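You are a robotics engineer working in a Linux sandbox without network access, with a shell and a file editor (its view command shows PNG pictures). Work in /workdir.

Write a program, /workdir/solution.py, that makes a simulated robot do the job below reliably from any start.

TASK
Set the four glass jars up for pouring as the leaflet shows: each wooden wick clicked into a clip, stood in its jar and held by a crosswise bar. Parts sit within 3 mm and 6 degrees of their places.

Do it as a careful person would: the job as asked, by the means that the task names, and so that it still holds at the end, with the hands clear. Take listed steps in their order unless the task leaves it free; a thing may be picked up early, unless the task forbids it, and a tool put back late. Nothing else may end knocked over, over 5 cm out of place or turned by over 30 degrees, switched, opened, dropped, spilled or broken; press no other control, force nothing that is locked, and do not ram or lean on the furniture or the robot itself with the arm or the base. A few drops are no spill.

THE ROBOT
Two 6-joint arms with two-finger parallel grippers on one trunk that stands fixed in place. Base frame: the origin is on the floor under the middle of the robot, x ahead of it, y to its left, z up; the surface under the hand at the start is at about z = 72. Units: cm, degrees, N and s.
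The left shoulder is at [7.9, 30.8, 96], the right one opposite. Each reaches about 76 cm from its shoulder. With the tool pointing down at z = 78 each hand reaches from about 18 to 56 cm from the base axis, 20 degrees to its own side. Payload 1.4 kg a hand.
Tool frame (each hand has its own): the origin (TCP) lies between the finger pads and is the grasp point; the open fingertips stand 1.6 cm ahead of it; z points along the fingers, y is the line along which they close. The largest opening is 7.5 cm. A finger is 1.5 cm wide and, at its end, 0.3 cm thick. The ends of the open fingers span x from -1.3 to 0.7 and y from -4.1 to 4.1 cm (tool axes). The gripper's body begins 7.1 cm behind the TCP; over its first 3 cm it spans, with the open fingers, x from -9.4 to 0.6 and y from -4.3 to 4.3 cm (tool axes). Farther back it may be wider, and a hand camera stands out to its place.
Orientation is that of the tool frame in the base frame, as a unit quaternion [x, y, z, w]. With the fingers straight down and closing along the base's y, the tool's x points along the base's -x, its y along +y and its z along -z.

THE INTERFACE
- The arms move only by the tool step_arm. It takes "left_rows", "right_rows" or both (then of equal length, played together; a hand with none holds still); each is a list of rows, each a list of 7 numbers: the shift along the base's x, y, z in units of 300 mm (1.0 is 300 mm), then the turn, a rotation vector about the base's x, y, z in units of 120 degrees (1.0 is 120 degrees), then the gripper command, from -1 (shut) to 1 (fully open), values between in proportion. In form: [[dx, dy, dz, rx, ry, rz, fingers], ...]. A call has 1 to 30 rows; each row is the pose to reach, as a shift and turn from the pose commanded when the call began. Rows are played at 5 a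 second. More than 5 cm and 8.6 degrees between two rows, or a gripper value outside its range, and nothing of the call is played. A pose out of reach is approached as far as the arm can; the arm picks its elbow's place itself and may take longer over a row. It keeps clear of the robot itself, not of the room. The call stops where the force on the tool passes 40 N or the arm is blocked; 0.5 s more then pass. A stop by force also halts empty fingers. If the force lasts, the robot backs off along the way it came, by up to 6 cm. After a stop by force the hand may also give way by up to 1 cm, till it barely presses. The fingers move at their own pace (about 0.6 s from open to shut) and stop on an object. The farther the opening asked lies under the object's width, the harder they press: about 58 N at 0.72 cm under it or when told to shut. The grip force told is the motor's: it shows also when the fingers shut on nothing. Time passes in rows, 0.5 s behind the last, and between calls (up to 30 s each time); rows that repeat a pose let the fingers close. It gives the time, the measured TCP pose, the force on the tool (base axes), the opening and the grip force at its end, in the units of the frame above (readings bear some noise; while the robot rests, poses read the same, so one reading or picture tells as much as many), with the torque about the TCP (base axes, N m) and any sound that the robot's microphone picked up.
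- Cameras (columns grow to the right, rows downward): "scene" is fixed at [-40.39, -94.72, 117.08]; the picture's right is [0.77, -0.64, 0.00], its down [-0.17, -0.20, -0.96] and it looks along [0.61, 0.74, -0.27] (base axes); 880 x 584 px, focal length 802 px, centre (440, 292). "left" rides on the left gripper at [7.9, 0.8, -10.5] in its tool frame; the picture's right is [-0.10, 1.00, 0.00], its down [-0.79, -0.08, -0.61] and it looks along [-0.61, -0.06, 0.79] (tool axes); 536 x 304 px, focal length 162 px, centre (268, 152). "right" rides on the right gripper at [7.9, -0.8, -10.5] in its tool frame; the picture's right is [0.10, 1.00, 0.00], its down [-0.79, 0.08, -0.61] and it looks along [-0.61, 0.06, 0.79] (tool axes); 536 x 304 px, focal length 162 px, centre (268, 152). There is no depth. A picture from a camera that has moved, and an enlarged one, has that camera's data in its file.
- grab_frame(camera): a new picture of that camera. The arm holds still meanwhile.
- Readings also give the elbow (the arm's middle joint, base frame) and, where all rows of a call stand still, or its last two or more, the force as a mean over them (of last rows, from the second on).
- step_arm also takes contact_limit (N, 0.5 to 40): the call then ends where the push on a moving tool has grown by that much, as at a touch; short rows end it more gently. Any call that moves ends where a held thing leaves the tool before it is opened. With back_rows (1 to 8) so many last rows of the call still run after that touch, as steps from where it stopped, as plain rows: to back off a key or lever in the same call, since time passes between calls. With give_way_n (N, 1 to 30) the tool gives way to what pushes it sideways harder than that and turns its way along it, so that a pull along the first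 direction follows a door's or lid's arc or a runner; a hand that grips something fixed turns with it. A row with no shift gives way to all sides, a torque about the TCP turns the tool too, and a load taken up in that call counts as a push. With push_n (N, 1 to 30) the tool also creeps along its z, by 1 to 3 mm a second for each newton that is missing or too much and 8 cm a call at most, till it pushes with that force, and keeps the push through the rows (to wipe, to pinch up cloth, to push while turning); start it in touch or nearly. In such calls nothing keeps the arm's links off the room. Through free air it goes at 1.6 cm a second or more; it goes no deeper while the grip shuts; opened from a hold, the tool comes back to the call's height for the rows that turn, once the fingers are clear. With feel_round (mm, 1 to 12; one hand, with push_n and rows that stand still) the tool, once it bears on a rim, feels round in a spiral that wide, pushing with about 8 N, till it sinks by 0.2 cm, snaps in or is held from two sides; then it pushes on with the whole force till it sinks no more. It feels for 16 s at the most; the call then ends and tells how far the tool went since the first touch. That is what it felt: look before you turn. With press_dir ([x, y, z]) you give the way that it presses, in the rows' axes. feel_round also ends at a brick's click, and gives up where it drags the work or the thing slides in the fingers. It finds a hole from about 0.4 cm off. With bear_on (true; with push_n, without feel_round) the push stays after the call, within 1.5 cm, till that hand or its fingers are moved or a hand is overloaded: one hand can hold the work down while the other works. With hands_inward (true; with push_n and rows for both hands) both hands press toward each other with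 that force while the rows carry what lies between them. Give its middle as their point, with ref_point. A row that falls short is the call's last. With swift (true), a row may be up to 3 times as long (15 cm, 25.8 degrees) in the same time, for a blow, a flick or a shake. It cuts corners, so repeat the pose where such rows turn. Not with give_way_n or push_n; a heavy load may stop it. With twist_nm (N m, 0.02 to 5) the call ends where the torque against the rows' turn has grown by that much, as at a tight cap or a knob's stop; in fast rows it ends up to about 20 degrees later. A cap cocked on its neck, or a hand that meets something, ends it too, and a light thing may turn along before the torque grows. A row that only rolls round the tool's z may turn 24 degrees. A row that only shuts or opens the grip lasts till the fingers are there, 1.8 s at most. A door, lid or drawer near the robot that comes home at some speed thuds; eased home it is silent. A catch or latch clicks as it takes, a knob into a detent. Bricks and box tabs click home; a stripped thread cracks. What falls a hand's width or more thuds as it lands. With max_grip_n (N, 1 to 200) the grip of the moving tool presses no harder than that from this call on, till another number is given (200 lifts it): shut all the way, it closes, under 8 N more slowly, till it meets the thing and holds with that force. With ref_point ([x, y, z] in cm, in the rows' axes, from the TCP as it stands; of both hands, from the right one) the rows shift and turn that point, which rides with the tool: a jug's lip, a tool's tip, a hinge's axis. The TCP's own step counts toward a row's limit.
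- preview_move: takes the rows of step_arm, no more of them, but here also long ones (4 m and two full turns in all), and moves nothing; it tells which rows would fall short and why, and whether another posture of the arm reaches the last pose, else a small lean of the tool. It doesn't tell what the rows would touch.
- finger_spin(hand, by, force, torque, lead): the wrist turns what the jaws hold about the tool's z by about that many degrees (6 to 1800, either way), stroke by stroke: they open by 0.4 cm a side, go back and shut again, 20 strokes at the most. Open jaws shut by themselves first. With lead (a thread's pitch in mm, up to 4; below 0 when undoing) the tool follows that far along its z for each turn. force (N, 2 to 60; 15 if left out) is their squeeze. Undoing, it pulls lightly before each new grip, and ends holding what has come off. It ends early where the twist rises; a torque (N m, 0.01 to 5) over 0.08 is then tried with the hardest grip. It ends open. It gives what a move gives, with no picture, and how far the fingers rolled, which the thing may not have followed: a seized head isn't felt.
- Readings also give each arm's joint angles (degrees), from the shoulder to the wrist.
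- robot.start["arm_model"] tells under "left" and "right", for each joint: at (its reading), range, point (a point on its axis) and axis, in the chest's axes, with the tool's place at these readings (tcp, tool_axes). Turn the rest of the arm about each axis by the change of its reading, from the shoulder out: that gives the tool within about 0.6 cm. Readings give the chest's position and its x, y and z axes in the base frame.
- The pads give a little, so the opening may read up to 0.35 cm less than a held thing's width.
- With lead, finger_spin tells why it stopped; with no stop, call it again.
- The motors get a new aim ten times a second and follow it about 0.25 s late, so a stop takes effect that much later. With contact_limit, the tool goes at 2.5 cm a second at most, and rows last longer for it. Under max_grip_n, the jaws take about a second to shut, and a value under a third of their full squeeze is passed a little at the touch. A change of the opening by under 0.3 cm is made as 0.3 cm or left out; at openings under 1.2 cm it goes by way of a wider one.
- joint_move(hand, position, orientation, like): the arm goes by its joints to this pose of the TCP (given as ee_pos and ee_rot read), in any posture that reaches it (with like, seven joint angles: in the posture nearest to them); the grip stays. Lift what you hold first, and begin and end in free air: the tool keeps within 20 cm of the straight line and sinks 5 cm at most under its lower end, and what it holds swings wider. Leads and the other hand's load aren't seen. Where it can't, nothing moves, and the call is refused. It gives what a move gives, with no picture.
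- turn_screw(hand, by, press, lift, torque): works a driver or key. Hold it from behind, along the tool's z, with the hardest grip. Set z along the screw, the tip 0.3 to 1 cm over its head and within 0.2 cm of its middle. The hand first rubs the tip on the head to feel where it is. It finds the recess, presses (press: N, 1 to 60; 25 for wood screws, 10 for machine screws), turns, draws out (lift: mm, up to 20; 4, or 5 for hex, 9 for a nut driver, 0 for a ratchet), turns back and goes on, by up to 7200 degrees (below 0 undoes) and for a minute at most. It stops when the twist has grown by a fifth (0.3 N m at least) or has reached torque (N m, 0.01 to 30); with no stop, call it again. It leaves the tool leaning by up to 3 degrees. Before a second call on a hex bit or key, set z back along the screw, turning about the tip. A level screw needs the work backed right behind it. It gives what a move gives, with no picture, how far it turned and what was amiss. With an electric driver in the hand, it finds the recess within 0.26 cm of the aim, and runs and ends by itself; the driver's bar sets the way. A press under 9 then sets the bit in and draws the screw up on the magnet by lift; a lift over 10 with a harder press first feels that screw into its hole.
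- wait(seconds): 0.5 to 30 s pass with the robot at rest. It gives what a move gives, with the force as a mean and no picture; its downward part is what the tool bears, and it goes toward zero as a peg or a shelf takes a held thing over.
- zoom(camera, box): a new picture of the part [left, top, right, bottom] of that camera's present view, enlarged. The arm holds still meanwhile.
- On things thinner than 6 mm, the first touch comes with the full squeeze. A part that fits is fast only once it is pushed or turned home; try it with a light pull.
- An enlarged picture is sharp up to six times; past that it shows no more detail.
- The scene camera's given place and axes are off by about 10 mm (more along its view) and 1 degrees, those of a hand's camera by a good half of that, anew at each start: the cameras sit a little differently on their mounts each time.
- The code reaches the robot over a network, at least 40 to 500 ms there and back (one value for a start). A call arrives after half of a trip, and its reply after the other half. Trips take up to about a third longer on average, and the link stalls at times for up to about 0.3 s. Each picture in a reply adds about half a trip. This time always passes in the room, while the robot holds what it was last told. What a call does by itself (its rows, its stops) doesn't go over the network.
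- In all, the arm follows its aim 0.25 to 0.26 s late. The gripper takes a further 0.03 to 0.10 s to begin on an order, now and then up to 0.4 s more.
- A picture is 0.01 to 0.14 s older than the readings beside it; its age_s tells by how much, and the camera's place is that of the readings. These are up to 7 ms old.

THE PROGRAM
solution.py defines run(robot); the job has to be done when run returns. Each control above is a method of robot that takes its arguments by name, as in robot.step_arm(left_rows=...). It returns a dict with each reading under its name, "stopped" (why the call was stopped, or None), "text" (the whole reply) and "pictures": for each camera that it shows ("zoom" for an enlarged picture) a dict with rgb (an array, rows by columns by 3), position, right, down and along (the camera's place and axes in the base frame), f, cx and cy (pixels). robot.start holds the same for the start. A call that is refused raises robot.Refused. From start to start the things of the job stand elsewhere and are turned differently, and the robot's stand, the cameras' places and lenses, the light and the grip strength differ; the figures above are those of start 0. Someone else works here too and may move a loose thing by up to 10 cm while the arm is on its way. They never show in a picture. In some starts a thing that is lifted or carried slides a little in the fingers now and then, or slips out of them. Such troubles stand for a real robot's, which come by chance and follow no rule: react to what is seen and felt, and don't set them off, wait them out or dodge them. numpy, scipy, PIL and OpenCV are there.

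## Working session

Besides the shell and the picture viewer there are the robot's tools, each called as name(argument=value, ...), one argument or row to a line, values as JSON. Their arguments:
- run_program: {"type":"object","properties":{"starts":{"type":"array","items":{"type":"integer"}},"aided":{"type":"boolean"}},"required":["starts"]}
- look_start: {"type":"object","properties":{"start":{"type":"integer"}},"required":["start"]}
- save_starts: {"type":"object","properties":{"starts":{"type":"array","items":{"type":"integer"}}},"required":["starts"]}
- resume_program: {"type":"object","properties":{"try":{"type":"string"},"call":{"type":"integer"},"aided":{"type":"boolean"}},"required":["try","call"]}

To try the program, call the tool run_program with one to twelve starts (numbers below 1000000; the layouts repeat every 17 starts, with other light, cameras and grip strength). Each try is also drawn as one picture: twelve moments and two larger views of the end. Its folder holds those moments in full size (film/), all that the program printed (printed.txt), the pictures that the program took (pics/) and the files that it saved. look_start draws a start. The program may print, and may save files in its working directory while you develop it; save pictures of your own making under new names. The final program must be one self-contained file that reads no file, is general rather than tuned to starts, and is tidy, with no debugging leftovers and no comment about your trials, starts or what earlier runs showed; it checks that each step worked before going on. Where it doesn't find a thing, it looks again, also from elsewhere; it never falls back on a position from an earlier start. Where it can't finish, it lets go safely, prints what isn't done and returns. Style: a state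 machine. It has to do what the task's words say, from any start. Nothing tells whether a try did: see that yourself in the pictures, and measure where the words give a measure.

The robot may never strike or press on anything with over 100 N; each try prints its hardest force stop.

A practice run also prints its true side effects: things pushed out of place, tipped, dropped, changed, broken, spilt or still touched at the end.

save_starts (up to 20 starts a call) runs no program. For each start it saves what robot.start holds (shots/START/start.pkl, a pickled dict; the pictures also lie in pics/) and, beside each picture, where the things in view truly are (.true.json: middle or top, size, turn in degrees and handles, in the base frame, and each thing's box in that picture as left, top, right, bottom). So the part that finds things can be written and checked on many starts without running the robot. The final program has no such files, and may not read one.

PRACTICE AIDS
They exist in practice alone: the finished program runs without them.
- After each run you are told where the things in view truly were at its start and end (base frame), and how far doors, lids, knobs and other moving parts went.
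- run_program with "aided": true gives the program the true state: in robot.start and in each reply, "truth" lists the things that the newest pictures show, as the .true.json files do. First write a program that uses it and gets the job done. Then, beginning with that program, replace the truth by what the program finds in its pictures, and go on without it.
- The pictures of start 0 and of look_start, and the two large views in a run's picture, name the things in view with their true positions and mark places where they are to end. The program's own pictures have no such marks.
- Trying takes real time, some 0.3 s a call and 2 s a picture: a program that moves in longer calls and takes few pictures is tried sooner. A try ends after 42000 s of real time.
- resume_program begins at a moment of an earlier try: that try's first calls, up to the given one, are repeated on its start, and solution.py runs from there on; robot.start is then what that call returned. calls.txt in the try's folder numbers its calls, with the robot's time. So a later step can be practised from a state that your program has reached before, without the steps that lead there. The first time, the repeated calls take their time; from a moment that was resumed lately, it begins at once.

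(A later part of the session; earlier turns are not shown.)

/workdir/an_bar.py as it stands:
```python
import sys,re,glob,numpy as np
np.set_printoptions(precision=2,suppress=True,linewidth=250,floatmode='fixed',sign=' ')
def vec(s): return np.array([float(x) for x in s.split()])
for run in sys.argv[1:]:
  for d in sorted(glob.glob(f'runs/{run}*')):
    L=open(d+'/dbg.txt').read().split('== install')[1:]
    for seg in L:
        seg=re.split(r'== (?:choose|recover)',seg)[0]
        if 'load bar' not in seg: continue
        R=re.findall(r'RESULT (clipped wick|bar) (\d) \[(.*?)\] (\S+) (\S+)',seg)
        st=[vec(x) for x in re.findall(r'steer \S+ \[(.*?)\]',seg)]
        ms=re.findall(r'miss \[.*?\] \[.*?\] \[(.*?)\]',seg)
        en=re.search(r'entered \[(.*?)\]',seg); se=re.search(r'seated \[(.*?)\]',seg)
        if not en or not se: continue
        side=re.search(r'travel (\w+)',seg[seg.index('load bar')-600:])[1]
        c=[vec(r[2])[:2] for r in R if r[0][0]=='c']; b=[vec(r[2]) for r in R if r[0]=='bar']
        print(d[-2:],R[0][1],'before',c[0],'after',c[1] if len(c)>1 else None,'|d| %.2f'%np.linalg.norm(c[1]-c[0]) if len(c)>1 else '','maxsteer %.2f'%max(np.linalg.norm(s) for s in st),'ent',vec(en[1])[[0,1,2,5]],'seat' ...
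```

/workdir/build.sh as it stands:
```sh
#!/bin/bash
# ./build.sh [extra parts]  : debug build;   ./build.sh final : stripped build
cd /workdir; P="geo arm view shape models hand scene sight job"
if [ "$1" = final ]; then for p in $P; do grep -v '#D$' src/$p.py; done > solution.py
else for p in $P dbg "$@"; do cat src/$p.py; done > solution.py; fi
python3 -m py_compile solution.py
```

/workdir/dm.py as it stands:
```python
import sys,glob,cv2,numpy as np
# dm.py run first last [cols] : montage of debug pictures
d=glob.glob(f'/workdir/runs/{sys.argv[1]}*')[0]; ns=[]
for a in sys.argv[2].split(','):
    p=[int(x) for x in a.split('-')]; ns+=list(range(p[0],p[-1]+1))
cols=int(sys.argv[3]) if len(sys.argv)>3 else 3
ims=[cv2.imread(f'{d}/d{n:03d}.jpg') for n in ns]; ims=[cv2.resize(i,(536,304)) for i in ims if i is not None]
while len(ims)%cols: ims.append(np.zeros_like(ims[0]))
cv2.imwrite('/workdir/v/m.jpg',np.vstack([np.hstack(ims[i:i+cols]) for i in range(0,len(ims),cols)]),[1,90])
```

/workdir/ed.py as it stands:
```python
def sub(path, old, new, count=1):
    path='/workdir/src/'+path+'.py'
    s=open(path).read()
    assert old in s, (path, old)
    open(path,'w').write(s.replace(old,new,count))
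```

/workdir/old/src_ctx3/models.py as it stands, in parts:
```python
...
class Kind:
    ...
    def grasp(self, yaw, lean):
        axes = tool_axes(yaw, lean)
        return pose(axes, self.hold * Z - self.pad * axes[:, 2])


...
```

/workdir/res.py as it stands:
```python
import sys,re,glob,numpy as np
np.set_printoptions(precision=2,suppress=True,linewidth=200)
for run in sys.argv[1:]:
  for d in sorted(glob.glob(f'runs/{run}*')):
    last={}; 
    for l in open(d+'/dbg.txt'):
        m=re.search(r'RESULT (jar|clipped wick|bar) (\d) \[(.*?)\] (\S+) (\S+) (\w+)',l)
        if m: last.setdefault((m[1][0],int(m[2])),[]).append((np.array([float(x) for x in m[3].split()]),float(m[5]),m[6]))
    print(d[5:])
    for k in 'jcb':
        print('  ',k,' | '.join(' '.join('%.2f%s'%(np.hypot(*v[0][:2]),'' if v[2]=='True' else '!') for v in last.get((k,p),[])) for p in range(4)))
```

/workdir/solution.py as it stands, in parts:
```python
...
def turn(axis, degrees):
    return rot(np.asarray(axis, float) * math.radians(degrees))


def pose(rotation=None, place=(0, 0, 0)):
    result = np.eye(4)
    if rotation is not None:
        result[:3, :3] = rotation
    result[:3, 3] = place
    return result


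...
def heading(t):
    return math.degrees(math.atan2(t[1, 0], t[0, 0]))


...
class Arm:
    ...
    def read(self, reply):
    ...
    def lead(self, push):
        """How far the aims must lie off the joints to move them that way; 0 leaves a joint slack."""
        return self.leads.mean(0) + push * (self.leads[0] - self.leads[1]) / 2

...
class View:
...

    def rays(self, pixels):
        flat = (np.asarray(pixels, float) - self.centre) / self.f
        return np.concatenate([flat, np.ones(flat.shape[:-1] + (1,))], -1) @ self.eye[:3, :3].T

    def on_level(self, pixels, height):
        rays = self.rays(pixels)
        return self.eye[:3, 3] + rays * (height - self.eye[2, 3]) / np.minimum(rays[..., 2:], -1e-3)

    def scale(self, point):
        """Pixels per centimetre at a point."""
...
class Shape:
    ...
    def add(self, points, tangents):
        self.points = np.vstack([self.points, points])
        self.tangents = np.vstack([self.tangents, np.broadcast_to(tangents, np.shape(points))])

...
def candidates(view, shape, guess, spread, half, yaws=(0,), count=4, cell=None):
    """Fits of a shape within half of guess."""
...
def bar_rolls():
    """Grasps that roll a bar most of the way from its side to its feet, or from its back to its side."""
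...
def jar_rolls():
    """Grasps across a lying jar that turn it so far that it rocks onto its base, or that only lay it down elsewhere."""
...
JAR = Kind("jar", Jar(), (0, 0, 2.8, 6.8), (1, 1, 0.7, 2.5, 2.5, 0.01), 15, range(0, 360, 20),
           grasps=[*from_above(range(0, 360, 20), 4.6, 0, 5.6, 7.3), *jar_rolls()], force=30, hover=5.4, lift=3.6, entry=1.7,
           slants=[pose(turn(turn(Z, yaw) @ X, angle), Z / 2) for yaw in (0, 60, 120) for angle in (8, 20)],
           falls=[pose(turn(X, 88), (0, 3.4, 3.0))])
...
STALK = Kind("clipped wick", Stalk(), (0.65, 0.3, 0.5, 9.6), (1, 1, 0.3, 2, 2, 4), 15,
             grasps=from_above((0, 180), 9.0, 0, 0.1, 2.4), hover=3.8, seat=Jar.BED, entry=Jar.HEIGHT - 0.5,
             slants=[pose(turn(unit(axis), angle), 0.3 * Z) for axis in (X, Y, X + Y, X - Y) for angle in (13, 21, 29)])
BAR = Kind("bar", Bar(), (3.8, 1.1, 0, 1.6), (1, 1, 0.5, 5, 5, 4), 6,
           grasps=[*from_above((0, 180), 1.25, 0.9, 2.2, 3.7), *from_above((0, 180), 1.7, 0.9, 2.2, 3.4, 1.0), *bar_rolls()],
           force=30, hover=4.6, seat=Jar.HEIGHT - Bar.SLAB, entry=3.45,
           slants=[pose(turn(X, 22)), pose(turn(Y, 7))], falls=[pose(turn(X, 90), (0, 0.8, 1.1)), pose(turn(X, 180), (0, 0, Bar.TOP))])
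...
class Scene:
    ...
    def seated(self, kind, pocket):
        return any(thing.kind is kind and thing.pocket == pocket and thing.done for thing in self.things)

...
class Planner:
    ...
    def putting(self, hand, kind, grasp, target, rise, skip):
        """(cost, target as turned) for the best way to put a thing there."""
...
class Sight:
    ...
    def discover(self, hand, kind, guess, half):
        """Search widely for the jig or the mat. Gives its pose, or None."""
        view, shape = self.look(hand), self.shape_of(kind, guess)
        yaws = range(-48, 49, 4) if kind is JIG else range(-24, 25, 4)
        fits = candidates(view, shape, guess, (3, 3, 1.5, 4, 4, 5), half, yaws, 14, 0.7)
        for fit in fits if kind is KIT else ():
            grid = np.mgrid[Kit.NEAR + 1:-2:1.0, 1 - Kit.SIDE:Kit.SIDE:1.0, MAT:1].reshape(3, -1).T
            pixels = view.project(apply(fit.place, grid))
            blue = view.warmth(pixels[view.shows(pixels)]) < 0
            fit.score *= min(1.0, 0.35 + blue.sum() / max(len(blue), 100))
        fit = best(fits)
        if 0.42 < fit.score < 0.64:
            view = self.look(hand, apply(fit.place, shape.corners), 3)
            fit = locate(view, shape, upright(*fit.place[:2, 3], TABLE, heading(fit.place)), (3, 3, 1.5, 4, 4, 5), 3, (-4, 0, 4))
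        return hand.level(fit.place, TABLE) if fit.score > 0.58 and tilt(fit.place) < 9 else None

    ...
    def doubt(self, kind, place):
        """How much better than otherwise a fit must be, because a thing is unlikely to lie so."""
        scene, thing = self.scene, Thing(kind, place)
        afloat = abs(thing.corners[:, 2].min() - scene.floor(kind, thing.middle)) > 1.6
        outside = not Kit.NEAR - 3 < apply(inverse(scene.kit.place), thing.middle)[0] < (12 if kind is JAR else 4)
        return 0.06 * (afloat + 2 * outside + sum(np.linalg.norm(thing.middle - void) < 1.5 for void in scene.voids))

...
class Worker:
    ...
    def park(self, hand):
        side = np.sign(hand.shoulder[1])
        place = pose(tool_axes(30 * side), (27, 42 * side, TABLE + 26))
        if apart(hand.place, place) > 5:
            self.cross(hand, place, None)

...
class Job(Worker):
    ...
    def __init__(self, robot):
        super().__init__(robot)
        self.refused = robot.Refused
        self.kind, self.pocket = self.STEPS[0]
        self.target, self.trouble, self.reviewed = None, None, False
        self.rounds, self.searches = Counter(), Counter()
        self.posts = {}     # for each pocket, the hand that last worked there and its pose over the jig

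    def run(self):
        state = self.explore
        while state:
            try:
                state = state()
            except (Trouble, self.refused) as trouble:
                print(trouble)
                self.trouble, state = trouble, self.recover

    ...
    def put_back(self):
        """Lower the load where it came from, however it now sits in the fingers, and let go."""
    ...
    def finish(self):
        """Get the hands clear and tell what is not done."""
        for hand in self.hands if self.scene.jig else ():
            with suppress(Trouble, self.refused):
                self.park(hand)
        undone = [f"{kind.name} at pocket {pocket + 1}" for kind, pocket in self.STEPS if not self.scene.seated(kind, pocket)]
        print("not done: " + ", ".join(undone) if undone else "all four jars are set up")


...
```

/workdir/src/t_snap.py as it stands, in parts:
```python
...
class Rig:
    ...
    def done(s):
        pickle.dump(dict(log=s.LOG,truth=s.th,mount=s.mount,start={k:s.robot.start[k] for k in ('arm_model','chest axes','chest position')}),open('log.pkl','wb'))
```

```bash
cd /workdir && sed -n 1,131p src/models.py; sed -n 174,256p src/models.py; ./build.sh final; awk 'length>120{print FILENAME": "FNR": "length}' solution.py; python3 -m pyflakes solution.py 2>&1 | head; wc solution.py
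```

```text
TABLE = 72.0
MAT, TRAY = 0.8, 0.4


class Jar(Shape):
    """A glass from some height up. Only its outline, its mouth and the near half of its floor show well."""
    RADIUS, HEIGHT, FLOOR, BED, HEEL = 2.8, 6.8, 0.45, 0.52, 0.33

    def __init__(self, low=0.0):
        super().__init__(0.3, 0.14, (0, 0, self.HEIGHT))
        for z, radius in ((self.HEIGHT, self.RADIUS), (self.HEIGHT, 2.5), (self.FLOOR, 2.5)):
            self.add(*circle(0, 0, z, radius, 48))
        self.add(*circle(0, 0, self.HEEL, self.RADIUS - self.HEEL, 48))
        self.low = low
        self.corners = np.vstack([circle(0, 0, z, 2.9, 12)[0] for z in (0, self.HEIGHT)])

    def outline(self, eye):
        over, under = np.sign(eye[2] - self.HEIGHT), np.sign(-eye[2])
        points, outward = self.points.copy(), np.cross(self.tangents, Z)
        facing = np.sum((eye - points) * outward, 1)
        seen = facing * np.repeat([-over, over > 0, -under, -under], 48) > -1.5
        heel = outward[-48:] * abs(eye[2]) - np.outer(np.abs(facing[-48:]), Z)
        points[-48:] += self.HEEL * heel / np.linalg.norm(heel, axis=1, keepdims=True)
        seen &= points[:, 2] >= self.low
        parts = [(points[seen], self.tangents[seen])]
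        toward = math.atan2(eye[1], eye[0])
        aside = math.acos(min(1.0, self.RADIUS / max(np.hypot(*eye[:2]), 1e-6)))
        for angle in (toward - aside, toward + aside) if aside > 0.3 else ():
            x, y = self.RADIUS * math.cos(angle), self.RADIUS * math.sin(angle)
            parts.append(segment((x, y, self.low + 0.3), (x, y, 6.6), 0.35))
        return np.vstack([p[0] for p in parts]), np.vstack([p[1] for p in parts])


class Jig(Shape):
    """The board, x along its row of pockets, with jars in the filled ones."""
    POCKETS = 8.2 * np.array([-1.5, -0.5, 0.5, 1.5])
    TOP, FLOOR = 2.8, 1.03
    JAR = Jar(TOP - FLOOR)

    def __init__(self, filled=()):
        super().__init__(0.8, 0.25, (0, 0, self.TOP))
        self.filled = filled
        self.loop(rectangle(-17.2, 17.2, -5, 5, self.TOP))
        self.loop(rectangle(-17.2, 17.2, -5, 5, 0.3))
        self.block(cuboid(-17.2, 17.2, -5, 5, 0.3, 2.7))
        for k, x in enumerate(self.POCKETS):
            self.add(*circle(x, 0, 2.7, 2.84, 40))
            if k in filled:
                self.block(np.vstack([circle(x, 0, z, 2.8, 12)[0] for z in (self.TOP, self.FLOOR + Jar.HEIGHT)]))

    def outline(self, eye):
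        parts = [super().outline(eye)]
        for k, x in enumerate(self.POCKETS):
            if k in self.filled:
                points, tangents = self.JAR.outline(eye - (x, 0, self.FLOOR))
                points, seen = points + (x, 0, self.FLOOR), np.arange(len(points)) % 2 == 0
            else:
                points, tangents = circle(x, 0, self.FLOOR + 0.07, 2.78, 30)
                mouth = points + (eye - points) * (self.TOP - self.FLOOR) / (eye[2] - self.FLOOR)
                seen = np.hypot(mouth[:, 0] - x, mouth[:, 1]) < 2.74
            parts.append((points[seen], tangents[seen]))
        return np.vstack([p[0] for p in parts]), np.vstack([p[1] for p in parts])


class Kit(Shape):
    """The mat with the wick rack on its far edge; the origin lies under the rack's middle."""
    SLOTS = np.array([8.1, 2.7, -2.7, -8.1])
    NEAR, FAR, SIDE, TOP = -19.55, 1.5, 11.14, 3.25
    MIDDLE = (-11.5, 0.0, 0.0)

    def __init__(self):
        super().__init__(0.7, 0.25, (0, 0, MAT))
        for z in (MAT, self.TOP):
            self.loop(rectangle(-1.62, 1.62, -10.82, 10.82, z))
        self.block(cuboid(-1.62, 1.62, -10.82, 10.82, MAT, self.TOP))
        for y in (-10.82, -5.4, 0, 5.4, 10.82):
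            self.edge((-1.62, y, MAT), (-1.62, y, self.TOP), 0.5)
            if abs(y) < 6:
                self.edge((-1.62, y, self.TOP), (1.62, y, self.TOP), 0.5)
        for z in (0.1, 0.7):
            self.loop(rectangle(self.NEAR, self.FAR, -self.SIDE, self.SIDE, z))
        self.block(cuboid(self.NEAR, self.FAR, -self.SIDE, self.SIDE, 0.1, 0.7))


class Wick(Shape):
    """The wooden strip from some height up; it stands upright with its width along x."""
    LENGTH, HALF, THIN = 9.5, 0.65, 0.06

    def __init__(self, low=0.0):
        super().__init__(0.2, 0.05, (0, 0, (low + self.LENGTH) / 2))
        corners = rectangle(-self.HALF, self.HALF, -self.THIN, self.THIN, low)
        for x, y, z in corners:
            self.edge((x, y, z), (x, y, self.LENGTH), 0.25)
        self.loop(rectangle(-self.HALF, self.HALF, -self.THIN, self.THIN, self.LENGTH), 0.12)
        if not low:
            self.loop(corners, 0.12)
        self.block(cuboid(-self.HALF, self.HALF, -self.THIN, self.THIN, low, self.LENGTH))


class Clip(Shape):
    """A plate with two fins that flare at the top; the slit runs along x."""
    BASE, REST = 0.1, 0.2

    def __init__(self):
        super().__init__(0.15, 0.06, (0, 0, 0.3))
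        self.loop(rectangle(-1.1, 1.1, -0.9, 0.9, self.BASE), 0.1)
        self.block(cuboid(-1.1, 1.1, -0.9, 0.9, 0, self.BASE))
        section = [(0.064, 0), (0.064, 0.626), (0.29, 1.225), (0.427, 1.217), (0.192, 0.796), (0.192, 0)]
        for side in (-1, 1):
            ends = [np.array([(x, side * y, self.BASE + z) for y, z in section]) for x in (-0.758, 0.758)]
            self.block(np.vstack([end[[0, 1, 4, 5]] for end in ends]))
            self.block(np.vstack([end[1:5] for end in ends]))
            for a, b in zip(*ends):
                self.edge(a, b)
            for end in ends:
                self.loop(end)


class Stalk(Clip):
    """A wick that is clicked into its clip."""
    HEIGHT = Clip.BASE + Wick.LENGTH

    def __init__(self):
        super().__init__()
        wick = Wick(0.7)
        self.add(wick.points + self.BASE * Z, wick.tangents)
        self.block(cuboid(-Wick.HALF, Wick.HALF, -Wick.THIN, Wick.THIN, self.BASE, self.HEIGHT))


                points = np.array([(x, side * (y + width / 2), z) for x, y, z in line]) - origin
                    self.edge(a, b, step)


def gripper_blocks(width):
    """The convex parts of a gripper, in its tool frame."""
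    sections = [(1.62, -0.6, 0.25), (0.66, -1.4, 0.42), (-1.19, -2.7, 0.75), (-5.34, -5.4, 2.5), (-7.1, -6.6, 3.0)]
    blocks = [cuboid(-9.4, 0.65, -4.8, 4.8, -10.5, -7.0)]
    for side in (-1, 1):
        rings = [rectangle(x, 0.66, side * width / 2, side * (width / 2 + thick), z) for z, x, thick in sections]
        blocks += [np.vstack(pair) for pair in zip(rings, rings[1:])]
    return blocks


def hand_points(width):
    """Points all over a gripper, its camera and its wrist, in the tool frame."""
    points = []
    for z in (1.5, 0.6, -0.5, -1.6, -2.8, -4.2, -5.6):
        far, thick = np.interp(-z, [-1.62, 1.19, 5.34], [-0.6, -2.7, -5.4]), np.interp(-z, [-1.62, 1.19, 5.34], [0.25, 0.75, 2.5])
        points += [(x, side * (width / 2 + thick), z) for x in np.linspace(far, 0.65, 3) for side in (-1, 1)]
    points += [(x, y, z) for x in np.linspace(-9.4, 0.6, 5) for y in (-4.8, -2.4, 0, 2.4, 4.8) for z in (-7.1, -10.1)]
    points += [(x, y, -11.5) for x in (3, 5) for y in (-1.5, 1.5)]
    points += [(x, y, z) for x in (6.4, 8.2, 10) for y in (-2.6, 0, 2.6) for z in (-9.3, -13.3)]
    return np.vstack([points] + [circle(0, 0, z, 4, 8)[0] for z in (-14, -19)])


@dataclass(eq=False)
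class Grasp:
    """One way to hold a thing. A makeshift one only serves to set a fallen thing up again."""
    tool: np.ndarray            # the tool's pose in the thing's frame
    width: float
    opening: float
    cost: float = 0.0
    release: np.ndarray = field(default_factory=lambda: np.eye(4))  # its pose over the ground as it is let go
    rest: np.ndarray = field(default_factory=lambda: np.eye(4))     # and as it then comes to rest
    makeshift: bool = False

    @property
    def lays(self):
        """Whether it leaves the thing lying."""
        return tilt(self.rest) > 45


def pinch(yaw, lean, height, pad):
    """The tool's pose that has a point of a thing's axis between the fingers, pad ahead of the TCP."""
    axes = tool_axes(yaw, lean)
    return pose(axes, height * Z - pad * axes[:, 2])


def from_above(yaws, height, pad, width, opening, cost=0.0):
    return [Grasp(pinch(yaw, lean, height, pad), width, opening, cost + ((lean - 18) / 20) ** 2)
            for yaw in yaws for lean in (3, 12, 20, 28, 35, -6, -15)]


def bar_rolls():
    """Grasps that roll a bar most of the way from its side to its feet, or from its back to its side."""
    for side in (-1, 1):
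        on_side = pose(turn(X, 90 * side), (0, side * 1.15, 1.1))
        on_back = pose(turn(X, 180), (0, 0, Bar.TOP))
        for yaw in (0, 180):
            for lean in (0, 15, 28):
                yield Grasp(inverse(on_side) @ pinch(yaw, lean, 1.85, 0.9), 0.9, 2.6, lean / 30,
                            pose(turn(X, 30 * side), (0, 0, 0.55)), makeshift=True)
                yield Grasp(inverse(on_back) @ pinch(yaw, lean, 1.1, 1.1), 2.2, 3.7, lean / 30,
                            pose(turn(X, 118 * side), (0, 0, 1.75)), on_side, True)


def jar_rolls():
    """Grasps across a lying jar that turn it so far that it rocks onto its base, or that only lay it down elsewhere."""
    lying = pose(turn(X, 90), (0, Jar.HEIGHT / 2, Jar.RADIUS))
    for yaw, way in ((90, 1), (270, -1)):
        for lean, left in ((42, 0), (42, 12), (32, 12), (32, 20), (20, 20)):
            tool = inverse(pose(turn(X, 90), 4.0 * Y)) @ pinch(yaw, way * lean, 0, -0.3)
            release = pose(turn(X, left), 2.5 * math.sin(math.radians(left)) * Z)
            yield Grasp(tool, 5.6, 7.3, (left / 18) ** 2, release, makeshift=True)
        for lean in (0, -15, 15, -30):
            tool = inverse(lying) @ pinch(yaw, way * lean, Jar.RADIUS, -0.3)
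            yield Grasp(tool, 5.6, 7.3, abs(lean) / 30, lying, lying, True)


@dataclass(eq=False)
class Kind:
solution.py: 343: 121
solution.py: 606: 128
solution.py: 838: 130
solution.py: 925: 125
solution.py: 937: 125
solution.py: 939: 135
solution.py: 1272: 122
solution.py: 1388: 129
solution.py: 1563: 122
solution.py: 1807: 121
solution.py: 2148: 126
python3.13: No module named pyflakes
  2153  13007 106183 solution.py
```

```bash
cd /workdir && awk 'length>120{print FNR": "$0}' solution.py; python3 - <<'E'
import ast,re
src=open('/workdir/solution.py').read(); t=ast.parse(src)
names=[]
for n in ast.walk(t):
    if isinstance(n,(ast.FunctionDef,ast.ClassDef)): names.append(n.name)
    elif isinstance(n,ast.Attribute) and isinstance(n.ctx,ast.Store): names.append(n.attr)
    elif isinstance(n,ast.Name) and isinstance(n.ctx,ast.Store): names.append(n.id)
    elif isinstance(n,ast.alias): names.append(n.asname or n.name)
    elif isinstance(n,ast.arg): names.append(n.arg)
print([n for n in set(names) if len(re.findall(r'\b'+n+r'\b',src))<2])
# unused locals
for f in ast.walk(t):
    if isinstance(f,ast.FunctionDef):
        st={n.id for n in ast.walk(f) if isinstance(n,ast.Name) and isinstance(n.ctx,ast.Store)}|{a.arg for a in f.args.args}
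        ld={n.id for n in ast.walk(f) if isinstance(n,ast.Name) and isinstance(n.ctx,ast.Load)}
        u=st-ld-{'_','self'}
        if u: print(f.name,u)
loads={n.attr for n in ast.walk(t) if isinstance(n,ast.Attribute) and isinstance(n.ctx,ast.Load)}
print({n.attr for n in ast.walk(t) if isinstance(n,ast.Attribute) and isinstance(n.ctx,ast.Store)}-loads)
E
grep -n "\.told\b" solution.py
```

```text
343:         aims = [self.q + self.lead(shoulder) + shoulder * part for part in np.linspace(0, angle, 3 + int(angle / 0.006))]
606:         np.add.at(kernels, (owners[part], *(cells - low).T[::-1]), -np.c_[np.cos(angles), np.sin(angles)] * weights[part, None])
838:         far, thick = np.interp(-z, [-1.62, 1.19, 5.34], [-0.6, -2.7, -5.4]), np.interp(-z, [-1.62, 1.19, 5.34], [0.25, 0.75, 2.5])
925:            grasps=[*from_above(range(0, 360, 20), 4.6, 0, 5.6, 7.3), *jar_rolls()], force=30, hover=5.4, lift=3.6, entry=1.7,
937:            grasps=[*from_above((0, 180), 1.25, 0.9, 2.2, 3.7), *from_above((0, 180), 1.7, 0.9, 2.2, 3.4, 1.0), *bar_rolls()],
939:            slants=[pose(turn(X, 22)), pose(turn(Y, 7))], falls=[pose(turn(X, 90), (0, 0.8, 1.1)), pose(turn(X, 180), (0, 0, Bar.TOP))])
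1272:         return min(self.putting(hand, kind, grasp, place, 2.5, skip)[0] for place in places) + 2 * self.RELAY * grasp.lays
1388:             fit = locate(view, shape, upright(*fit.place[:2, 3], TABLE, heading(fit.place)), (3, 3, 1.5, 4, 4, 5), 3, (-4, 0, 4))
1563:         return sorted((fit for fit in fits if fit.score > 0.56 + self.doubt(kind, fit.place)), key=lambda fit: -fit.score)
1807:     STEPS = [(JAR, pocket) for pocket in (3, 2, 1, 0)] + [(kind, pocket) for kind in (STALK, BAR) for pocket in range(4)]
2148:         undone = [f"{kind.name} at pocket {pocket + 1}" for kind, pocket in self.STEPS if not self.scene.seated(kind, pocket)]
['on_level']
learn {'row'}
choose {'cost'}
set()
364:        self.told = pose(Rotation.from_matrix(axes).as_matrix(), picture["position"])
365:        self.eye = self.told if eye is None else eye
1401:            likely = apart(hand.told, mended(fit)) < 4.5 and np.linalg.norm(step[3:]) < 0.14
1431:            seen, read = (between(post, point) for point in (apply(agree, hand.place[:3, 3]), hand.told[:3, 3]))
1847:        post = self.left.told[:3, 3]
```

```bash
cd /workdir && python3 - <<'E'
from ed import sub
sub('arm','''        aims = [self.q + self.lead(shoulder) + shoulder * part for part in np.linspace(0, angle, 3 + int(angle / 0.006))]
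''','''        parts = np.linspace(0, angle, 3 + int(angle / 0.006))
        aims = [self.q + self.lead(shoulder) + shoulder * part for part in parts]
''')
sub('shape','''        np.add.at(kernels, (owners[part], *(cells - low).T[::-1]), -np.c_[np.cos(angles), np.sin(angles)] * weights[part, None])
''','''        ways = -np.c_[np.cos(angles), np.sin(angles)] * weights[part, None]
        np.add.at(kernels, (owners[part], *(cells - low).T[::-1]), ways)
''')
sub('models','''        far, thick = np.interp(-z, [-1.62, 1.19, 5.34], [-0.6, -2.7, -5.4]), np.interp(-z, [-1.62, 1.19, 5.34], [0.25, 0.75, 2.5])
''','''        far, thick = (np.interp(-z, [-1.62, 1.19, 5.34], sizes) for sizes in ([-0.6, -2.7, -5.4], [0.25, 0.75, 2.5]))
''')
sub('models','''*jar_rolls()], force=30, hover=5.4, lift=3.6, entry=1.7,
''','''*jar_rolls()],
           force=30, hover=5.4, lift=3.6, entry=1.7,
''')
sub('models','''3.4, 1.0), *bar_rolls()],
''','''3.4, 1.0),
                   *bar_rolls()],
''')
sub('models','''pose(turn(Y, 7))], falls=[''','''pose(turn(Y, 7))],
           falls=[''')
sub('scene','''        return min(self.putting(hand, kind, grasp, place, 2.5, skip)[0] for place in places) + 2 * self.RELAY * grasp.lays
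''','''        cost = min(self.putting(hand, kind, grasp, place, 2.5, skip)[0] for place in places)
        return cost + 2 * self.RELAY * grasp.lays
''')
sub('sight','''        fits = candidates(view, shape, guess, (3, 3, 1.5, 4, 4, 5), half, yaws, 14, 0.7)
''','''        spread = (3, 3, 1.5, 4, 4, 5)
        fits = candidates(view, shape, guess, spread, half, yaws, 14, 0.7)
''')
sub('sight','''heading(fit.place)), (3, 3, 1.5, 4, 4, 5), 3, (-4, 0, 4))''','''heading(fit.place)), spread, 3, (-4, 0, 4))''')
sub('sight','''        return sorted((fit for fit in fits if fit.score > 0.56 + self.doubt(kind, fit.place)), key=lambda fit: -fit.score)
''','''        fits = [fit for fit in fits if fit.score > 0.56 + self.doubt(kind, fit.place)]
        return sorted(fits, key=lambda fit: -fit.score)
''')
sub('job','''    STEPS = [(JAR, pocket) for pocket in (3, 2, 1, 0)] + [(kind, pocket) for kind in (STALK, BAR) for pocket in range(4)]
''','''    STEPS = [(JAR, pocket) for pocket in (3, 2, 1, 0)]
    STEPS += [(kind, pocket) for kind in (STALK, BAR) for pocket in range(4)]
''')
sub('job','''        """Get the hands clear and tell what is not done."""
        for hand in self.hands if self.scene.jig else ():
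            with suppress(Trouble, self.refused):
                self.park(hand)
        undone = [f"{kind.name} at pocket {pocket + 1}" for kind, pocket in self.STEPS if not self.scene.seated(kind, pocket)]
''','''        """Set down what is still held, get the hands clear and tell what is not done."""
        if self.hand.load:
            with suppress(*self.troubles):
                self.origin = self.hand.place
                self.put_back()
        for hand in self.hands if self.scene.jig else ():
            with suppress(*self.troubles):
                self.park(hand)
        undone = [f"{kind.name} at pocket {pocket + 1}"
                  for kind, pocket in self.STEPS if not self.scene.seated(kind, pocket)]
''')
sub('job','''        self.refused = robot.Refused
''','''        self.troubles = Trouble, robot.Refused, np.linalg.LinAlgError
''')
sub('job','except (Trouble, self.refused) as trouble:','except self.troubles as trouble:')
sub('view','''    def on_level(self, pixels, height):
        rays = self.rays(pixels)
        return self.eye[:3, 3] + rays * (height - self.eye[2, 3]) / np.minimum(rays[..., 2:], -1e-3)

''','')
sub('view','''    def rays(self, pixels):
        flat = (np.asarray(pixels, float) - self.centre) / self.f
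        return np.concatenate([flat, np.ones(flat.shape[:-1] + (1,))], -1) @ self.eye[:3, :3].T

''','')
sub('view','''        self.told = pose(Rotation.from_matrix(axes).as_matrix(), picture["position"])
        self.eye = self.told if eye is None else eye
''','''        self.eye = pose(Rotation.from_matrix(axes).as_matrix(), picture["position"]) if eye is None else eye
        self.told = self.eye  #D
''')
E
grep -n "rays\|on_level\|refused" src/{geo,arm,view,shape,models,hand,scene,sight,job,dbg}.py dev.py dm.py; ./build.sh final; awk 'length>120{print FNR": "$0}' solution.py; ./build.sh
```

```text
src/shape.py:156:    grid = np.stack(np.broadcast_arrays(xs[None, :], ys[:, None], height), -1)
src/sight.py:174:        grid = np.stack(np.broadcast_arrays(edge, np.array([-0.3, 0.3, -0.07, 0, 0.07]), zs[:, None]), -1)
src/sight.py:188:        grid = np.stack(np.broadcast_arrays(side * xs[:, None], np.linspace(-0.04, 0.04, 5), Clip.REST), -1)
```

run_program(
  starts=[52,58,59,60,61,62],
)

```text
start 52: the program ran to its end; ended at 986 s after 765 calls; force stops 0; side effects: none; picture: runs/034_start52/film.png
truly, at the start (base frame, cm): pouring jig middle [48.8, 9.6, 73.4], turned -88.0 degrees; glass jar middle [46.9, 43.6, 75.8], turned -90.0 degrees; wick clip middle [52.6, -15.4, 73.4], turned -56.0 degrees; centring bar middle [40.7, -14.3, 73.2], turned 105.0 degrees; glass jar middle [46.9, 34.4, 75.8], turned -90.0 degrees; wick clip middle [48.6, -22.3, 73.4], turned -8.0 degrees; centring bar middle [39.6, -21.8, 73.2], turned -13.0 degrees; glass jar middle [54.6, 35.1, 75.8], turned -157.0 degrees; wick clip middle [53.9, -26.1, 73.4], turned -73.0 degrees; centring bar middle [44.7, -27.2, 73.6], turned 0.0 degrees; glass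 jar middle [56.1, 43.6, 75.8], turned -90.0 degrees; wick clip middle [58.7, -37.3, 72.6], turned -147.0 degrees; centring bar middle [42.3, -37.4, 73.1], turned 177.0 degrees; wooden wick middle [59.0, -16.3, 77.5], turned 0.0 degrees; wooden wick middle [59.0, -21.9, 77.5], turned 0.0 degrees; wooden wick middle [59.0, -27.1, 77.5], turned 0.0 degrees
truly, at the end (base frame, cm): pouring jig middle [48.8, 9.6, 73.4], turned -88.0 degrees; glass jar middle [48.6, 13.7, 76.4], turned -88.0 degrees; wick clip middle [48.7, 13.7, 74.1], turned 2.0 degrees; centring bar middle [48.4, 22.0, 79.9], turned -177.0 degrees; glass jar middle [49.2, -2.7, 76.4], turned -88.0 degrees; wick clip middle [48.5, 22.0, 74.1], turned 3.0 degrees; centring bar middle [49.0, 5.5, 79.9], turned 3.0 degrees; glass jar middle [49.0, 5.5, 76.4], turned 145.0 degrees; wick clip middle [49.1, 5.5, 74.1], turned 2.0 degrees; centring bar middle [48.6, 13.7, 79.9], turned -179.0 degrees; glass jar middle [48.4, 21.9, 76.4], turned -108.0 degrees; centring bar middle [49.2, -2.7, 79.9], turned -177.0 degrees; wooden wick middle [48.5, 22.0, 78.4], turned 3.0 degrees; wooden wick middle [48.7, 13.7, 78.4], turned 2.0 degrees; wooden wick middle [49.1, 5.5, 78.4], turned 2.0 degrees; wooden wick middle [49.3, -2.7, 78.4], turned 2.0 degrees
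the bar does not go down to its place
all four jars are set up

start 58: the program ran to its end; ended at 1347 s after 891 calls; force stops 0; side effects: none; picture: runs/034_start58/film.png
truly, at the start (base frame, cm): pouring jig middle [49.4, 11.1, 73.4], turned -90.0 degrees; glass jar middle [41.9, 48.6, 75.8], turned -90.0 degrees; wick clip middle [48.0, -11.4, 73.4], turned 0.0 degrees; centring bar middle [39.1, -9.4, 73.2], turned -86.0 degrees; glass jar middle [43.3, 41.1, 75.8], turned 106.0 degrees; wick clip middle [48.0, -16.8, 73.4], turned 0.0 degrees; centring bar middle [39.7, -16.8, 73.6], turned 0.0 degrees; glass jar middle [51.1, 39.4, 75.8], turned -90.0 degrees; wick clip middle [48.0, -22.2, 73.4], turned 0.0 degrees; centring bar middle [36.8, -24.0, 73.2], turned -5.0 degrees; glass jar middle [51.1, 48.6, 75.8], turned -90.0 degrees; wick clip middle [49.7, -32.3, 72.6], turned -81.0 degrees; centring bar middle [34.9, -31.3, 73.2], turned -145.0 degrees; wooden wick middle [54.0, -11.3, 77.5], turned 0.0 degrees; wooden wick middle [54.0, -16.9, 77.5], turned 0.0 degrees; wooden wick middle [54.0, -22.1, 77.5], turned 0.0 degrees
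truly, at the end (base frame, cm): pouring jig middle [49.4, 11.2, 73.4], turned -90.0 degrees; glass jar middle [49.3, 23.4, 76.4], turned -90.0 degrees; wick clip middle [49.4, 23.4, 74.1], turned 0.0 degrees; centring bar middle [49.3, 23.4, 79.9], turned 0.0 degrees; glass jar middle [49.4, 7.0, 76.4], turned -11.0 degrees; wick clip middle [49.4, 15.2, 74.1], turned 0.0 degrees; centring bar middle [49.3, 15.2, 79.9], turned 0.0 degrees; glass jar middle [49.4, -1.1, 76.4], turned -129.0 degrees; wick clip middle [49.2, 7.0, 74.1], turned -2.0 degrees; centring bar middle [49.3, 7.1, 79.9], turned 0.0 degrees; glass jar middle [49.3, 15.3, 76.4], turned -89.0 degrees; wick clip middle [49.5, -1.1, 74.1], turned 0.0 degrees; centring bar middle [49.3, -1.2, 79.9], turned 180.0 degrees; wooden wick middle [49.4, 23.4, 78.4], turned 0.0 degrees; wooden wick middle [49.4, 15.2, 78.4], turned 0.0 degrees; wooden wick middle [49.2, 7.0, 78.4], turned -1.0 degrees
the right hand does not come to its place
the right hand does not come to its place
the wick did not click
a bar is not where it was
all four jars are set up

start 59: the program ran to its end; ended at 1130 s after 998 calls; force stops 0; side effects: none; picture: runs/034_start59/film.png
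truly, at the start (base frame, cm): pouring jig middle [46.3, 14.7, 73.4], turned -82.0 degrees; glass jar middle [41.6, 48.5, 75.8], turned -88.0 degrees; wick clip middle [48.0, -9.4, 73.4], turned 17.0 degrees; centring bar middle [34.2, -11.3, 73.2], turned 21.0 degrees; glass jar middle [41.9, 39.3, 75.8], turned -88.0 degrees; wick clip middle [46.0, -15.4, 73.4], turned -89.0 degrees; centring bar middle [39.7, -16.8, 73.6], turned 0.0 degrees; glass jar middle [51.1, 39.6, 75.8], turned -88.0 degrees; wick clip middle [48.0, -22.2, 73.4], turned 0.0 degrees; centring bar middle [39.7, -22.2, 73.6], turned 0.0 degrees; glass jar middle [49.2, 47.4, 75.8], turned 75.0 degrees; wick clip middle [38.2, -34.6, 72.6], turned -44.0 degrees; centring bar middle [39.7, -27.6, 73.6], turned 0.0 degrees; wooden wick middle [54.0, -11.3, 77.5], turned 0.0 degrees; wooden wick middle [54.0, -16.9, 77.5], turned 0.0 degrees; wooden wick middle [54.0, -22.1, 77.5], turned 0.0 degrees
truly, at the end (base frame, cm): pouring jig middle [46.3, 14.7, 73.4], turned -82.0 degrees; glass jar middle [44.7, 26.8, 76.4], turned -100.0 degrees; wick clip middle [44.7, 26.8, 74.1], turned 10.0 degrees; centring bar middle [45.7, 18.7, 79.9], turned 7.0 degrees; glass jar middle [47.8, 2.5, 76.4], turned 180.0 degrees; wick clip middle [47.9, 2.4, 74.1], turned -172.0 degrees; centring bar middle [44.7, 26.8, 79.9], turned 9.0 degrees; glass jar middle [46.8, 10.5, 76.4], turned 160.0 degrees; wick clip middle [45.8, 18.7, 74.1], turned 8.0 degrees; centring bar middle [46.7, 10.5, 79.9], turned 8.0 degrees; glass jar middle [45.7, 18.7, 76.4], turned 83.0 degrees; wick clip middle [46.7, 10.5, 74.1], turned 8.0 degrees; centring bar middle [47.8, 2.3, 79.9], turned 8.0 degrees; wooden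 wick middle [44.7, 26.8, 78.4], turned 9.0 degrees; wooden wick middle [45.8, 18.7, 78.4], turned 9.0 degrees; wooden wick middle [46.7, 10.5, 78.4], turned 8.0 degrees
the wick did not click
the wick did not click
all four jars are set up

start 60: the program ran to its end; ended at 940 s after 746 calls; force stops 0; side effects: none; picture: runs/034_start60/film.png
truly, at the start (base frame, cm): pouring jig middle [39.9, 16.9, 73.4], turned -98.0 degrees; glass jar middle [36.9, 53.6, 75.8], turned -90.0 degrees; wick clip middle [43.0, -6.4, 73.4], turned 0.0 degrees; centring bar middle [34.7, -6.4, 73.6], turned 0.0 degrees; glass jar middle [36.9, 44.4, 75.8], turned -90.0 degrees; wick clip middle [44.2, -12.9, 73.4], turned -48.0 degrees; centring bar middle [31.0, -12.5, 73.2], turned 4.0 degrees; glass jar middle [46.1, 44.4, 75.8], turned -90.0 degrees; wick clip middle [43.0, -17.2, 73.4], turned 0.0 degrees; centring bar middle [34.7, -17.2, 73.6], turned 0.0 degrees; glass jar middle [46.1, 53.6, 75.8], turned -90.0 degrees; wick clip middle [36.6, -28.6, 72.6], turned -12.0 degrees; centring bar middle [28.1, -26.4, 72.8], turned -84.0 degrees; wooden wick middle [49.0, -6.3, 77.5], turned 0.0 degrees; wooden wick middle [49.0, -11.9, 77.5], turned 0.0 degrees; wooden wick middle [49.0, -17.1, 77.5], turned 0.0 degrees
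truly, at the end (base frame, cm): pouring jig middle [39.9, 16.9, 73.4], turned -98.0 degrees; glass jar middle [40.4, 20.9, 76.4], turned -38.0 degrees; wick clip middle [40.6, 20.9, 74.1], turned -9.0 degrees; centring bar middle [41.7, 29.1, 79.9], turned -8.0 degrees; glass jar middle [39.3, 12.9, 76.4], turned -138.0 degrees; wick clip middle [41.8, 29.0, 74.1], turned -9.0 degrees; centring bar middle [40.5, 20.9, 79.9], turned -10.0 degrees; glass jar middle [38.1, 4.7, 76.4], turned -119.0 degrees; wick clip middle [39.4, 12.8, 74.1], turned -8.0 degrees; centring bar middle [39.3, 12.8, 79.9], turned -8.0 degrees; glass jar middle [41.7, 29.0, 76.4], turned -78.0 degrees; wick clip middle [38.1, 4.7, 74.1], turned -8.0 degrees; centring bar middle [38.1, 4.7, 79.9], turned -8.0 degrees; wooden wick middle [41.8, 29.0, 78.4], turned -8.0 degrees; wooden wick middle [40.6, 20.9, 78.4], turned -8.0 degrees; wooden wick middle [39.4, 12.8, 78.4], turned -8.0 degrees
all four jars are set up

start 61: the program ran to its end; ended at 981 s after 785 calls; force stops 0; side effects: none; picture: runs/034_start61/film.png
truly, at the start (base frame, cm): pouring jig middle [47.1, 8.1, 73.4], turned -89.0 degrees; glass jar middle [41.9, 43.6, 75.8], turned -90.0 degrees; wick clip middle [48.0, -16.4, 73.4], turned 0.0 degrees; centring bar middle [33.6, -13.0, 72.9], turned -118.0 degrees; glass jar middle [41.9, 34.4, 75.8], turned -90.0 degrees; wick clip middle [48.0, -21.8, 73.4], turned 0.0 degrees; centring bar middle [39.7, -21.8, 73.6], turned 0.0 degrees; glass jar middle [51.1, 34.4, 75.8], turned -90.0 degrees; wick clip middle [50.4, -28.2, 73.4], turned 146.0 degrees; centring bar middle [39.7, -27.2, 73.6], turned 0.0 degrees; glass jar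 middle [51.1, 43.6, 75.8], turned -90.0 degrees; wick clip middle [49.0, -36.6, 73.1], turned 82.0 degrees; centring bar middle [38.9, -37.9, 73.2], turned -165.0 degrees; wooden wick middle [54.0, -16.3, 77.5], turned 0.0 degrees; wooden wick middle [54.0, -21.9, 77.5], turned 0.0 degrees; wooden wick middle [54.0, -27.1, 77.5], turned 0.0 degrees
truly, at the end (base frame, cm): pouring jig middle [47.1, 8.1, 73.4], turned -89.0 degrees; glass jar middle [46.9, 20.4, 76.4], turned -129.0 degrees; wick clip middle [47.1, 20.4, 74.1], turned 0.0 degrees; centring bar middle [47.0, 20.4, 79.9], turned 0.0 degrees; glass jar middle [47.2, 4.0, 76.4], turned -109.0 degrees; wick clip middle [47.1, 12.2, 74.1], turned 0.0 degrees; centring bar middle [47.1, 12.2, 79.9], turned -180.0 degrees; glass jar middle [47.3, -4.2, 76.4], turned -130.0 degrees; wick clip middle [47.1, 4.0, 74.1], turned -177.0 degrees; centring bar middle [47.3, -4.3, 79.9], turned 1.0 degrees; glass jar middle [47.1, 12.2, 76.4], turned -89.0 degrees; wick clip middle [47.4, -4.2, 74.1], turned -179.0 degrees; centring bar middle [47.2, 3.9, 79.9], turned -176.0 degrees; wooden wick middle [47.1, 20.4, 78.4], turned 0.0 degrees; wooden wick middle [47.1, 12.2, 78.4], turned 0.0 degrees; wooden wick middle [47.1, 4.0, 78.4], turned 3.0 degrees
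all four jars are set up

start 62: the program ran to its end; ended at 1194 s after 840 calls; force stops 0; side effects: none; picture: runs/034_start62/film.png
truly, at the start (base frame, cm): pouring jig middle [41.3, 17.0, 73.4], turned -83.0 degrees; glass jar middle [36.9, 53.6, 75.8], turned -90.0 degrees; wick clip middle [42.9, -5.3, 73.4], turned 51.0 degrees; centring bar middle [32.9, -6.5, 73.6], turned 1.0 degrees; glass jar middle [36.9, 44.4, 75.8], turned -90.0 degrees; wick clip middle [41.3, -11.7, 73.4], turned 1.0 degrees; centring bar middle [33.0, -11.9, 73.6], turned 1.0 degrees; glass jar middle [46.1, 44.4, 75.8], turned -90.0 degrees; wick clip middle [41.4, -17.1, 73.4], turned 1.0 degrees; centring bar middle [33.1, -17.3, 73.6], turned 1.0 degrees; glass jar middle [46.1, 53.6, 75.8], turned -90.0 degrees; wick clip middle [41.7, -20.6, 73.4], turned 87.0 degrees; centring bar middle [33.4, -26.8, 73.2], turned -162.0 degrees; wooden wick middle [47.2, -6.0, 77.5], turned 1.0 degrees; wooden wick middle [47.3, -11.6, 77.5], turned 1.0 degrees; wooden wick middle [47.4, -16.8, 77.5], turned 1.0 degrees
truly, at the end (base frame, cm): pouring jig middle [41.3, 17.0, 73.4], turned -83.0 degrees; glass jar middle [40.8, 21.0, 76.4], turned -143.0 degrees; wick clip middle [39.9, 29.2, 74.1], turned 7.0 degrees; centring bar middle [39.8, 29.1, 79.9], turned 7.0 degrees; glass jar middle [41.8, 12.9, 76.4], turned -120.0 degrees; wick clip middle [40.9, 21.1, 74.1], turned 7.0 degrees; centring bar middle [40.8, 21.1, 79.9], turned 7.0 degrees; glass jar middle [42.8, 4.8, 76.4], turned -102.0 degrees; wick clip middle [42.8, 4.9, 74.1], turned 7.0 degrees; centring bar middle [41.7, 13.0, 79.9], turned 7.0 degrees; glass jar middle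 [39.8, 29.2, 76.4], turned -167.0 degrees; wick clip middle [41.9, 13.0, 74.1], turned 7.0 degrees; centring bar middle [42.8, 4.8, 79.9], turned -172.0 degrees; wooden wick middle [39.9, 29.2, 78.4], turned 7.0 degrees; wooden wick middle [40.9, 21.1, 78.4], turned 7.0 degrees; wooden wick middle [41.9, 13.0, 78.4], turned 7.0 degrees
the bar does not sit right
all four jars are set up
```

```bash
cd /workdir; python3 an_bar.py 034; python3 res.py 034; grep -n "TROUBLE" runs/034*/dbg.txt
```

```text
52 0 before [-0.12  0.16] after [-0.17  0.25] |d| 0.10 maxsteer 0.38 ent [ 0.06  0.12  0.51 -0.29] seat [ 0.06  0.08  0.56 -0.37] bar [-0.05  0.16  0.14]
52 1 before [ 0.07  0.00] after [ 0.03  0.02] |d| 0.04 maxsteer 0.25 ent [ 0.05  0.03  0.33  0.17] seat [ 0.06  0.03  0.34  0.14] bar [-0.05  0.02 -0.00]
52 2 before [ 0.07  0.02] after [ 0.09  0.02] |d| 0.02 maxsteer 0.20 ent [-0.01  0.09  0.52  0.05] seat [ 0.06  0.06  0.57 -0.01] bar [ 0.09  0.02 -0.00]
52 3 before [ 0.05  0.06] after None  maxsteer 0.28 ent [ 0.06  0.05  0.76  0.19] seat [ 0.11  0.01  0.86  0.10] bar None
52 3 before [-0.09 -0.16] after [ 0.06  0.00] |d| 0.22 maxsteer 0.20 ent [ 0.05 -0.03  0.63  0.22] seat [ 0.10 -0.02  0.72  0.24] bar [-0.02  0.00  0.00]
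58 0 before [ 0.04 -0.04] after [-0.13  0.07] |d| 0.20 maxsteer 0.37 ent [-0.10  0.03  0.14 -0.02] seat [-0.06 -0.02  0.24 -0.07] bar [-0.03 -0.03  0.00]
58 1 before [ 0.02 -0.02] after [ 0.03 -0.03] |d| 0.01 maxsteer 0.27 ent [-0.09 -0.07  0.11 -0.19] seat [-0.04 -0.03  0.23 -0.13] bar [-0.12  0.01 -0.00]
58 2 before [ 0.03  0.00] after [-0.23 -0.01] |d| 0.26 maxsteer 0.32 ent [-0.07 -0.01  0.24 -0.29] seat [-0.01  0.05  0.33 -0.24] bar [-0.11  0.02 -0.00]
58 3 before [ 0.10  0.11] after [ 0.04 -0.02] |d| 0.14 maxsteer 0.08 ent [-0.14 -0.07 -0.02 -0.04] seat [-0.06 -0.12  0.10 -0.14] bar [-0.11 -0.10 -0.00]
59 0 before [-0.07  0.06] after [-0.02  0.04] |d| 0.05 maxsteer 0.26 ent [-0.07 -0.05  0.33  0.23] seat [-0.03 -0.04  0.44  0.22] bar [ 0.06 -0.03 -0.00]
59 1 before [ 0.08 -0.08] after [ 0.02 -0.05] |d| 0.07 maxsteer 0.29 ent [-0.09  0.03  0.01  0.10] seat [-0.04 -0.00  0.14  0.12] bar [ 0.01 -0.00 -0.03]
59 2 before [-0.04 -0.03] after [-0.16 -0.04] |d| 0.12 maxsteer 0.21 ent [-0.01  0.03  0.25  0.28] seat [-0.01 -0.03  0.40  0.18] bar [-0.04 -0.09 -0.00]
59 3 before [ 0.08  0.00] after [ 0.00 -0.08] |d| 0.11 maxsteer 0.36 ent [-0.01 -0.22 -0.02 -0.27] seat [-0.02 -0.13 -0.04 -0.12] bar [-0.13 -0.17 -0.00]
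60 0 before [ 0.09 -0.03] after [ 0.04 -0.03] |d| 0.05 maxsteer 0.42 ent [-0.08 -0.02  0.19  0.23] seat [-0.07  0.05  0.31  0.25] bar [-0.03  0.03 -0.00]
60 1 before [ 0.05 -0.05] after [ 0.07 -0.03] |d| 0.03 maxsteer 0.35 ent [ 0.02  0.03  0.33 -0.08] seat [ 0.04  0.02  0.45 -0.11] bar [ 0.01 -0.00 -0.00]
60 2 before [ 0.01  0.01] after [ 0.05 -0.04] |d| 0.06 maxsteer 0.20 ent [-0.05 -0.06  0.23  0.06] seat [ 0.00 -0.06  0.32  0.04] bar [-0.07 -0.04  0.00]
60 3 before [-0.06  0.04] after [-0.05 -0.01] |d| 0.05 maxsteer 0.46 ent [-0.05  0.04  0.28 -0.06] seat [-0.02  0.03  0.37 -0.04] bar [-0.06 -0.03 -0.00]
61 0 before [ 0.14  0.04] after [ 0.13  0.04] |d| 0.01 maxsteer 0.14 ent [-0.05 -0.02  0.37 -0.02] seat [-0.01 -0.03  0.40  0.00] bar [-0.07  0.03  0.00]
61 1 before [ 0.04 -0.02] after [ 0.05 -0.01] |d| 0.01 maxsteer 0.18 ent [-0.03  0.05  0.37 -0.04] seat [-0.02  0.01  0.39 -0.03] bar [-0.04  0.02 -0.00]
61 2 before [ 0.07  0.00] after [ 0.07  0.00] |d| 0.00 maxsteer 0.23 ent [-0.14  0.00  0.33  0.43] seat [-0.06 -0.02  0.42  0.44] bar [ 0.03 -0.04 -0.00]
61 3 before [ 0.12 -0.04] after [ 0.12 -0.04] |d| 0.00 maxsteer 0.34 ent [-0.13 -0.05  0.01 -0.04] seat [-0.06 -0.09  0.05 -0.13] bar [-0.02 -0.06  0.00]
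62 0 before [ 0.07  0.04] after [ 0.07  0.05] |d| 0.01 maxsteer 0.23 ent [-0.01 -0.04  0.34  0.00] seat [ 0.02 -0.03  0.36  0.05] bar [ 0.01 -0.04  0.00]
62 1 before [ 0.01 -0.06] after [ 0.11  0.04] |d| 0.14 maxsteer 0.22 ent [-0.06  0.07  0.37  0.02] seat [-0.02  0.06  0.41 -0.02] bar [ 0.00  0.05 -0.00]
62 2 before [ 0.04  0.06] after [ 0.04  0.07] |d| 0.01 maxsteer 0.29 ent [-0.10  0.17  0.13  0.43] seat [-0.08  0.13  0.17  0.34] bar [-0.10  0.11  0.00]
62 3 before [ 0.05  0.06] after [ 0.25  0.19] |d| 0.24 maxsteer 0.23 ent [ 0.02  0.10  0.49  0.02] seat [ 0.08  0.07  0.65  0.02] bar [ 0.05  0.17  0.00]
62 3 before [ 0.09  0.00] after [-0.07  0.08] |d| 0.18 maxsteer 0.30 ent [ 0.01  0.16  0.39 -0.02] seat [-0.01  0.08  0.46 -0.11] bar [-0.00  0.01  0.00]
034_start52
   j 0.01 | 0.01 | 0.11 | 0.08
   c 0.17 0.20 0.30! 0.16 0.11 | 0.09 0.07 0.04 0.03 | 0.11 0.07 0.09 0.08 | 0.06 0.08 0.18 0.06 0.05
   b 0.17 0.10 | 0.05 0.07 | 0.09 0.07 | 0.02 0.02
034_start58
   j 0.01 | 0.14 | 0.03 | 0.14
   c 0.05 0.06 0.15 0.04 | 0.05 0.03 0.04 0.03 | 0.03 0.03 0.23 0.24 | 0.14 0.15 0.04 0.04
   b 0.04 0.09 | 0.12 0.10 | 0.11 0.10 | 0.15 0.14
034_start59
   j 0.13 | 0.00 | 0.08 | 0.14
   c 0.07 0.09 0.04 0.07 | 0.05 0.11 0.05 0.06 | 0.08 0.05 0.16 0.17 | 0.08 0.08 0.08 0.07
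   b 0.07 0.08 | 0.01 0.02 | 0.10 0.12 | 0.21 0.21
034_start60
   j 0.07 | 0.06 | 0.11 | 0.07
   c 0.11 0.09 0.05 0.07 | 0.05 0.07 0.08 0.09 | 0.03 0.01 0.06 0.06 | 0.02 0.07 0.05 0.06
   b 0.04 0.09 | 0.01 0.00 | 0.08 0.08 | 0.07 0.09
034_start61
   j 0.07 | 0.07 | 0.02 | 0.01
   c 0.15 0.15 0.14 0.09 | 0.04 0.04 0.05 0.04 | 0.09 0.07 0.07! 0.10 0.10! 0.08 | 0.13 0.13 0.13! 0.13 0.13! 0.13
   b 0.08 0.09 | 0.04 0.05 | 0.05 0.03 | 0.06 0.15
034_start62
   j 0.10 | 0.03 | 0.08 | 0.11 0.11! 0.07
   c 0.11 0.08 0.09 0.09 | 0.06 0.06 0.12 0.12 | 0.05 0.07 0.08 0.07 | 0.07 0.08 0.31! 0.32! 0.09 0.09 0.11 0.11
   b 0.04 0.05 | 0.05 0.05 | 0.15 0.15 | 0.18 0.01 0.06
runs/034_start52/dbg.txt:1084:[348 c709] TROUBLE the bar does not go down to its place
runs/034_start58/dbg.txt:634:[214 c428] TROUBLE the right hand does not come to its place
runs/034_start58/dbg.txt:667:[224 c451] TROUBLE the right hand does not come to its place
runs/034_start58/dbg.txt:877:[288 c582] TROUBLE the wick did not click
runs/034_start58/dbg.txt:1044:[337 c687] TROUBLE a bar is not where it was
runs/034_start59/dbg.txt:770:[241 c490] TROUBLE the wick did not click
runs/034_start59/dbg.txt:927:[283 c573] TROUBLE the wick did not click
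runs/034_start62/dbg.txt:1007:[329 c665] TROUBLE the bar does not sit right
```

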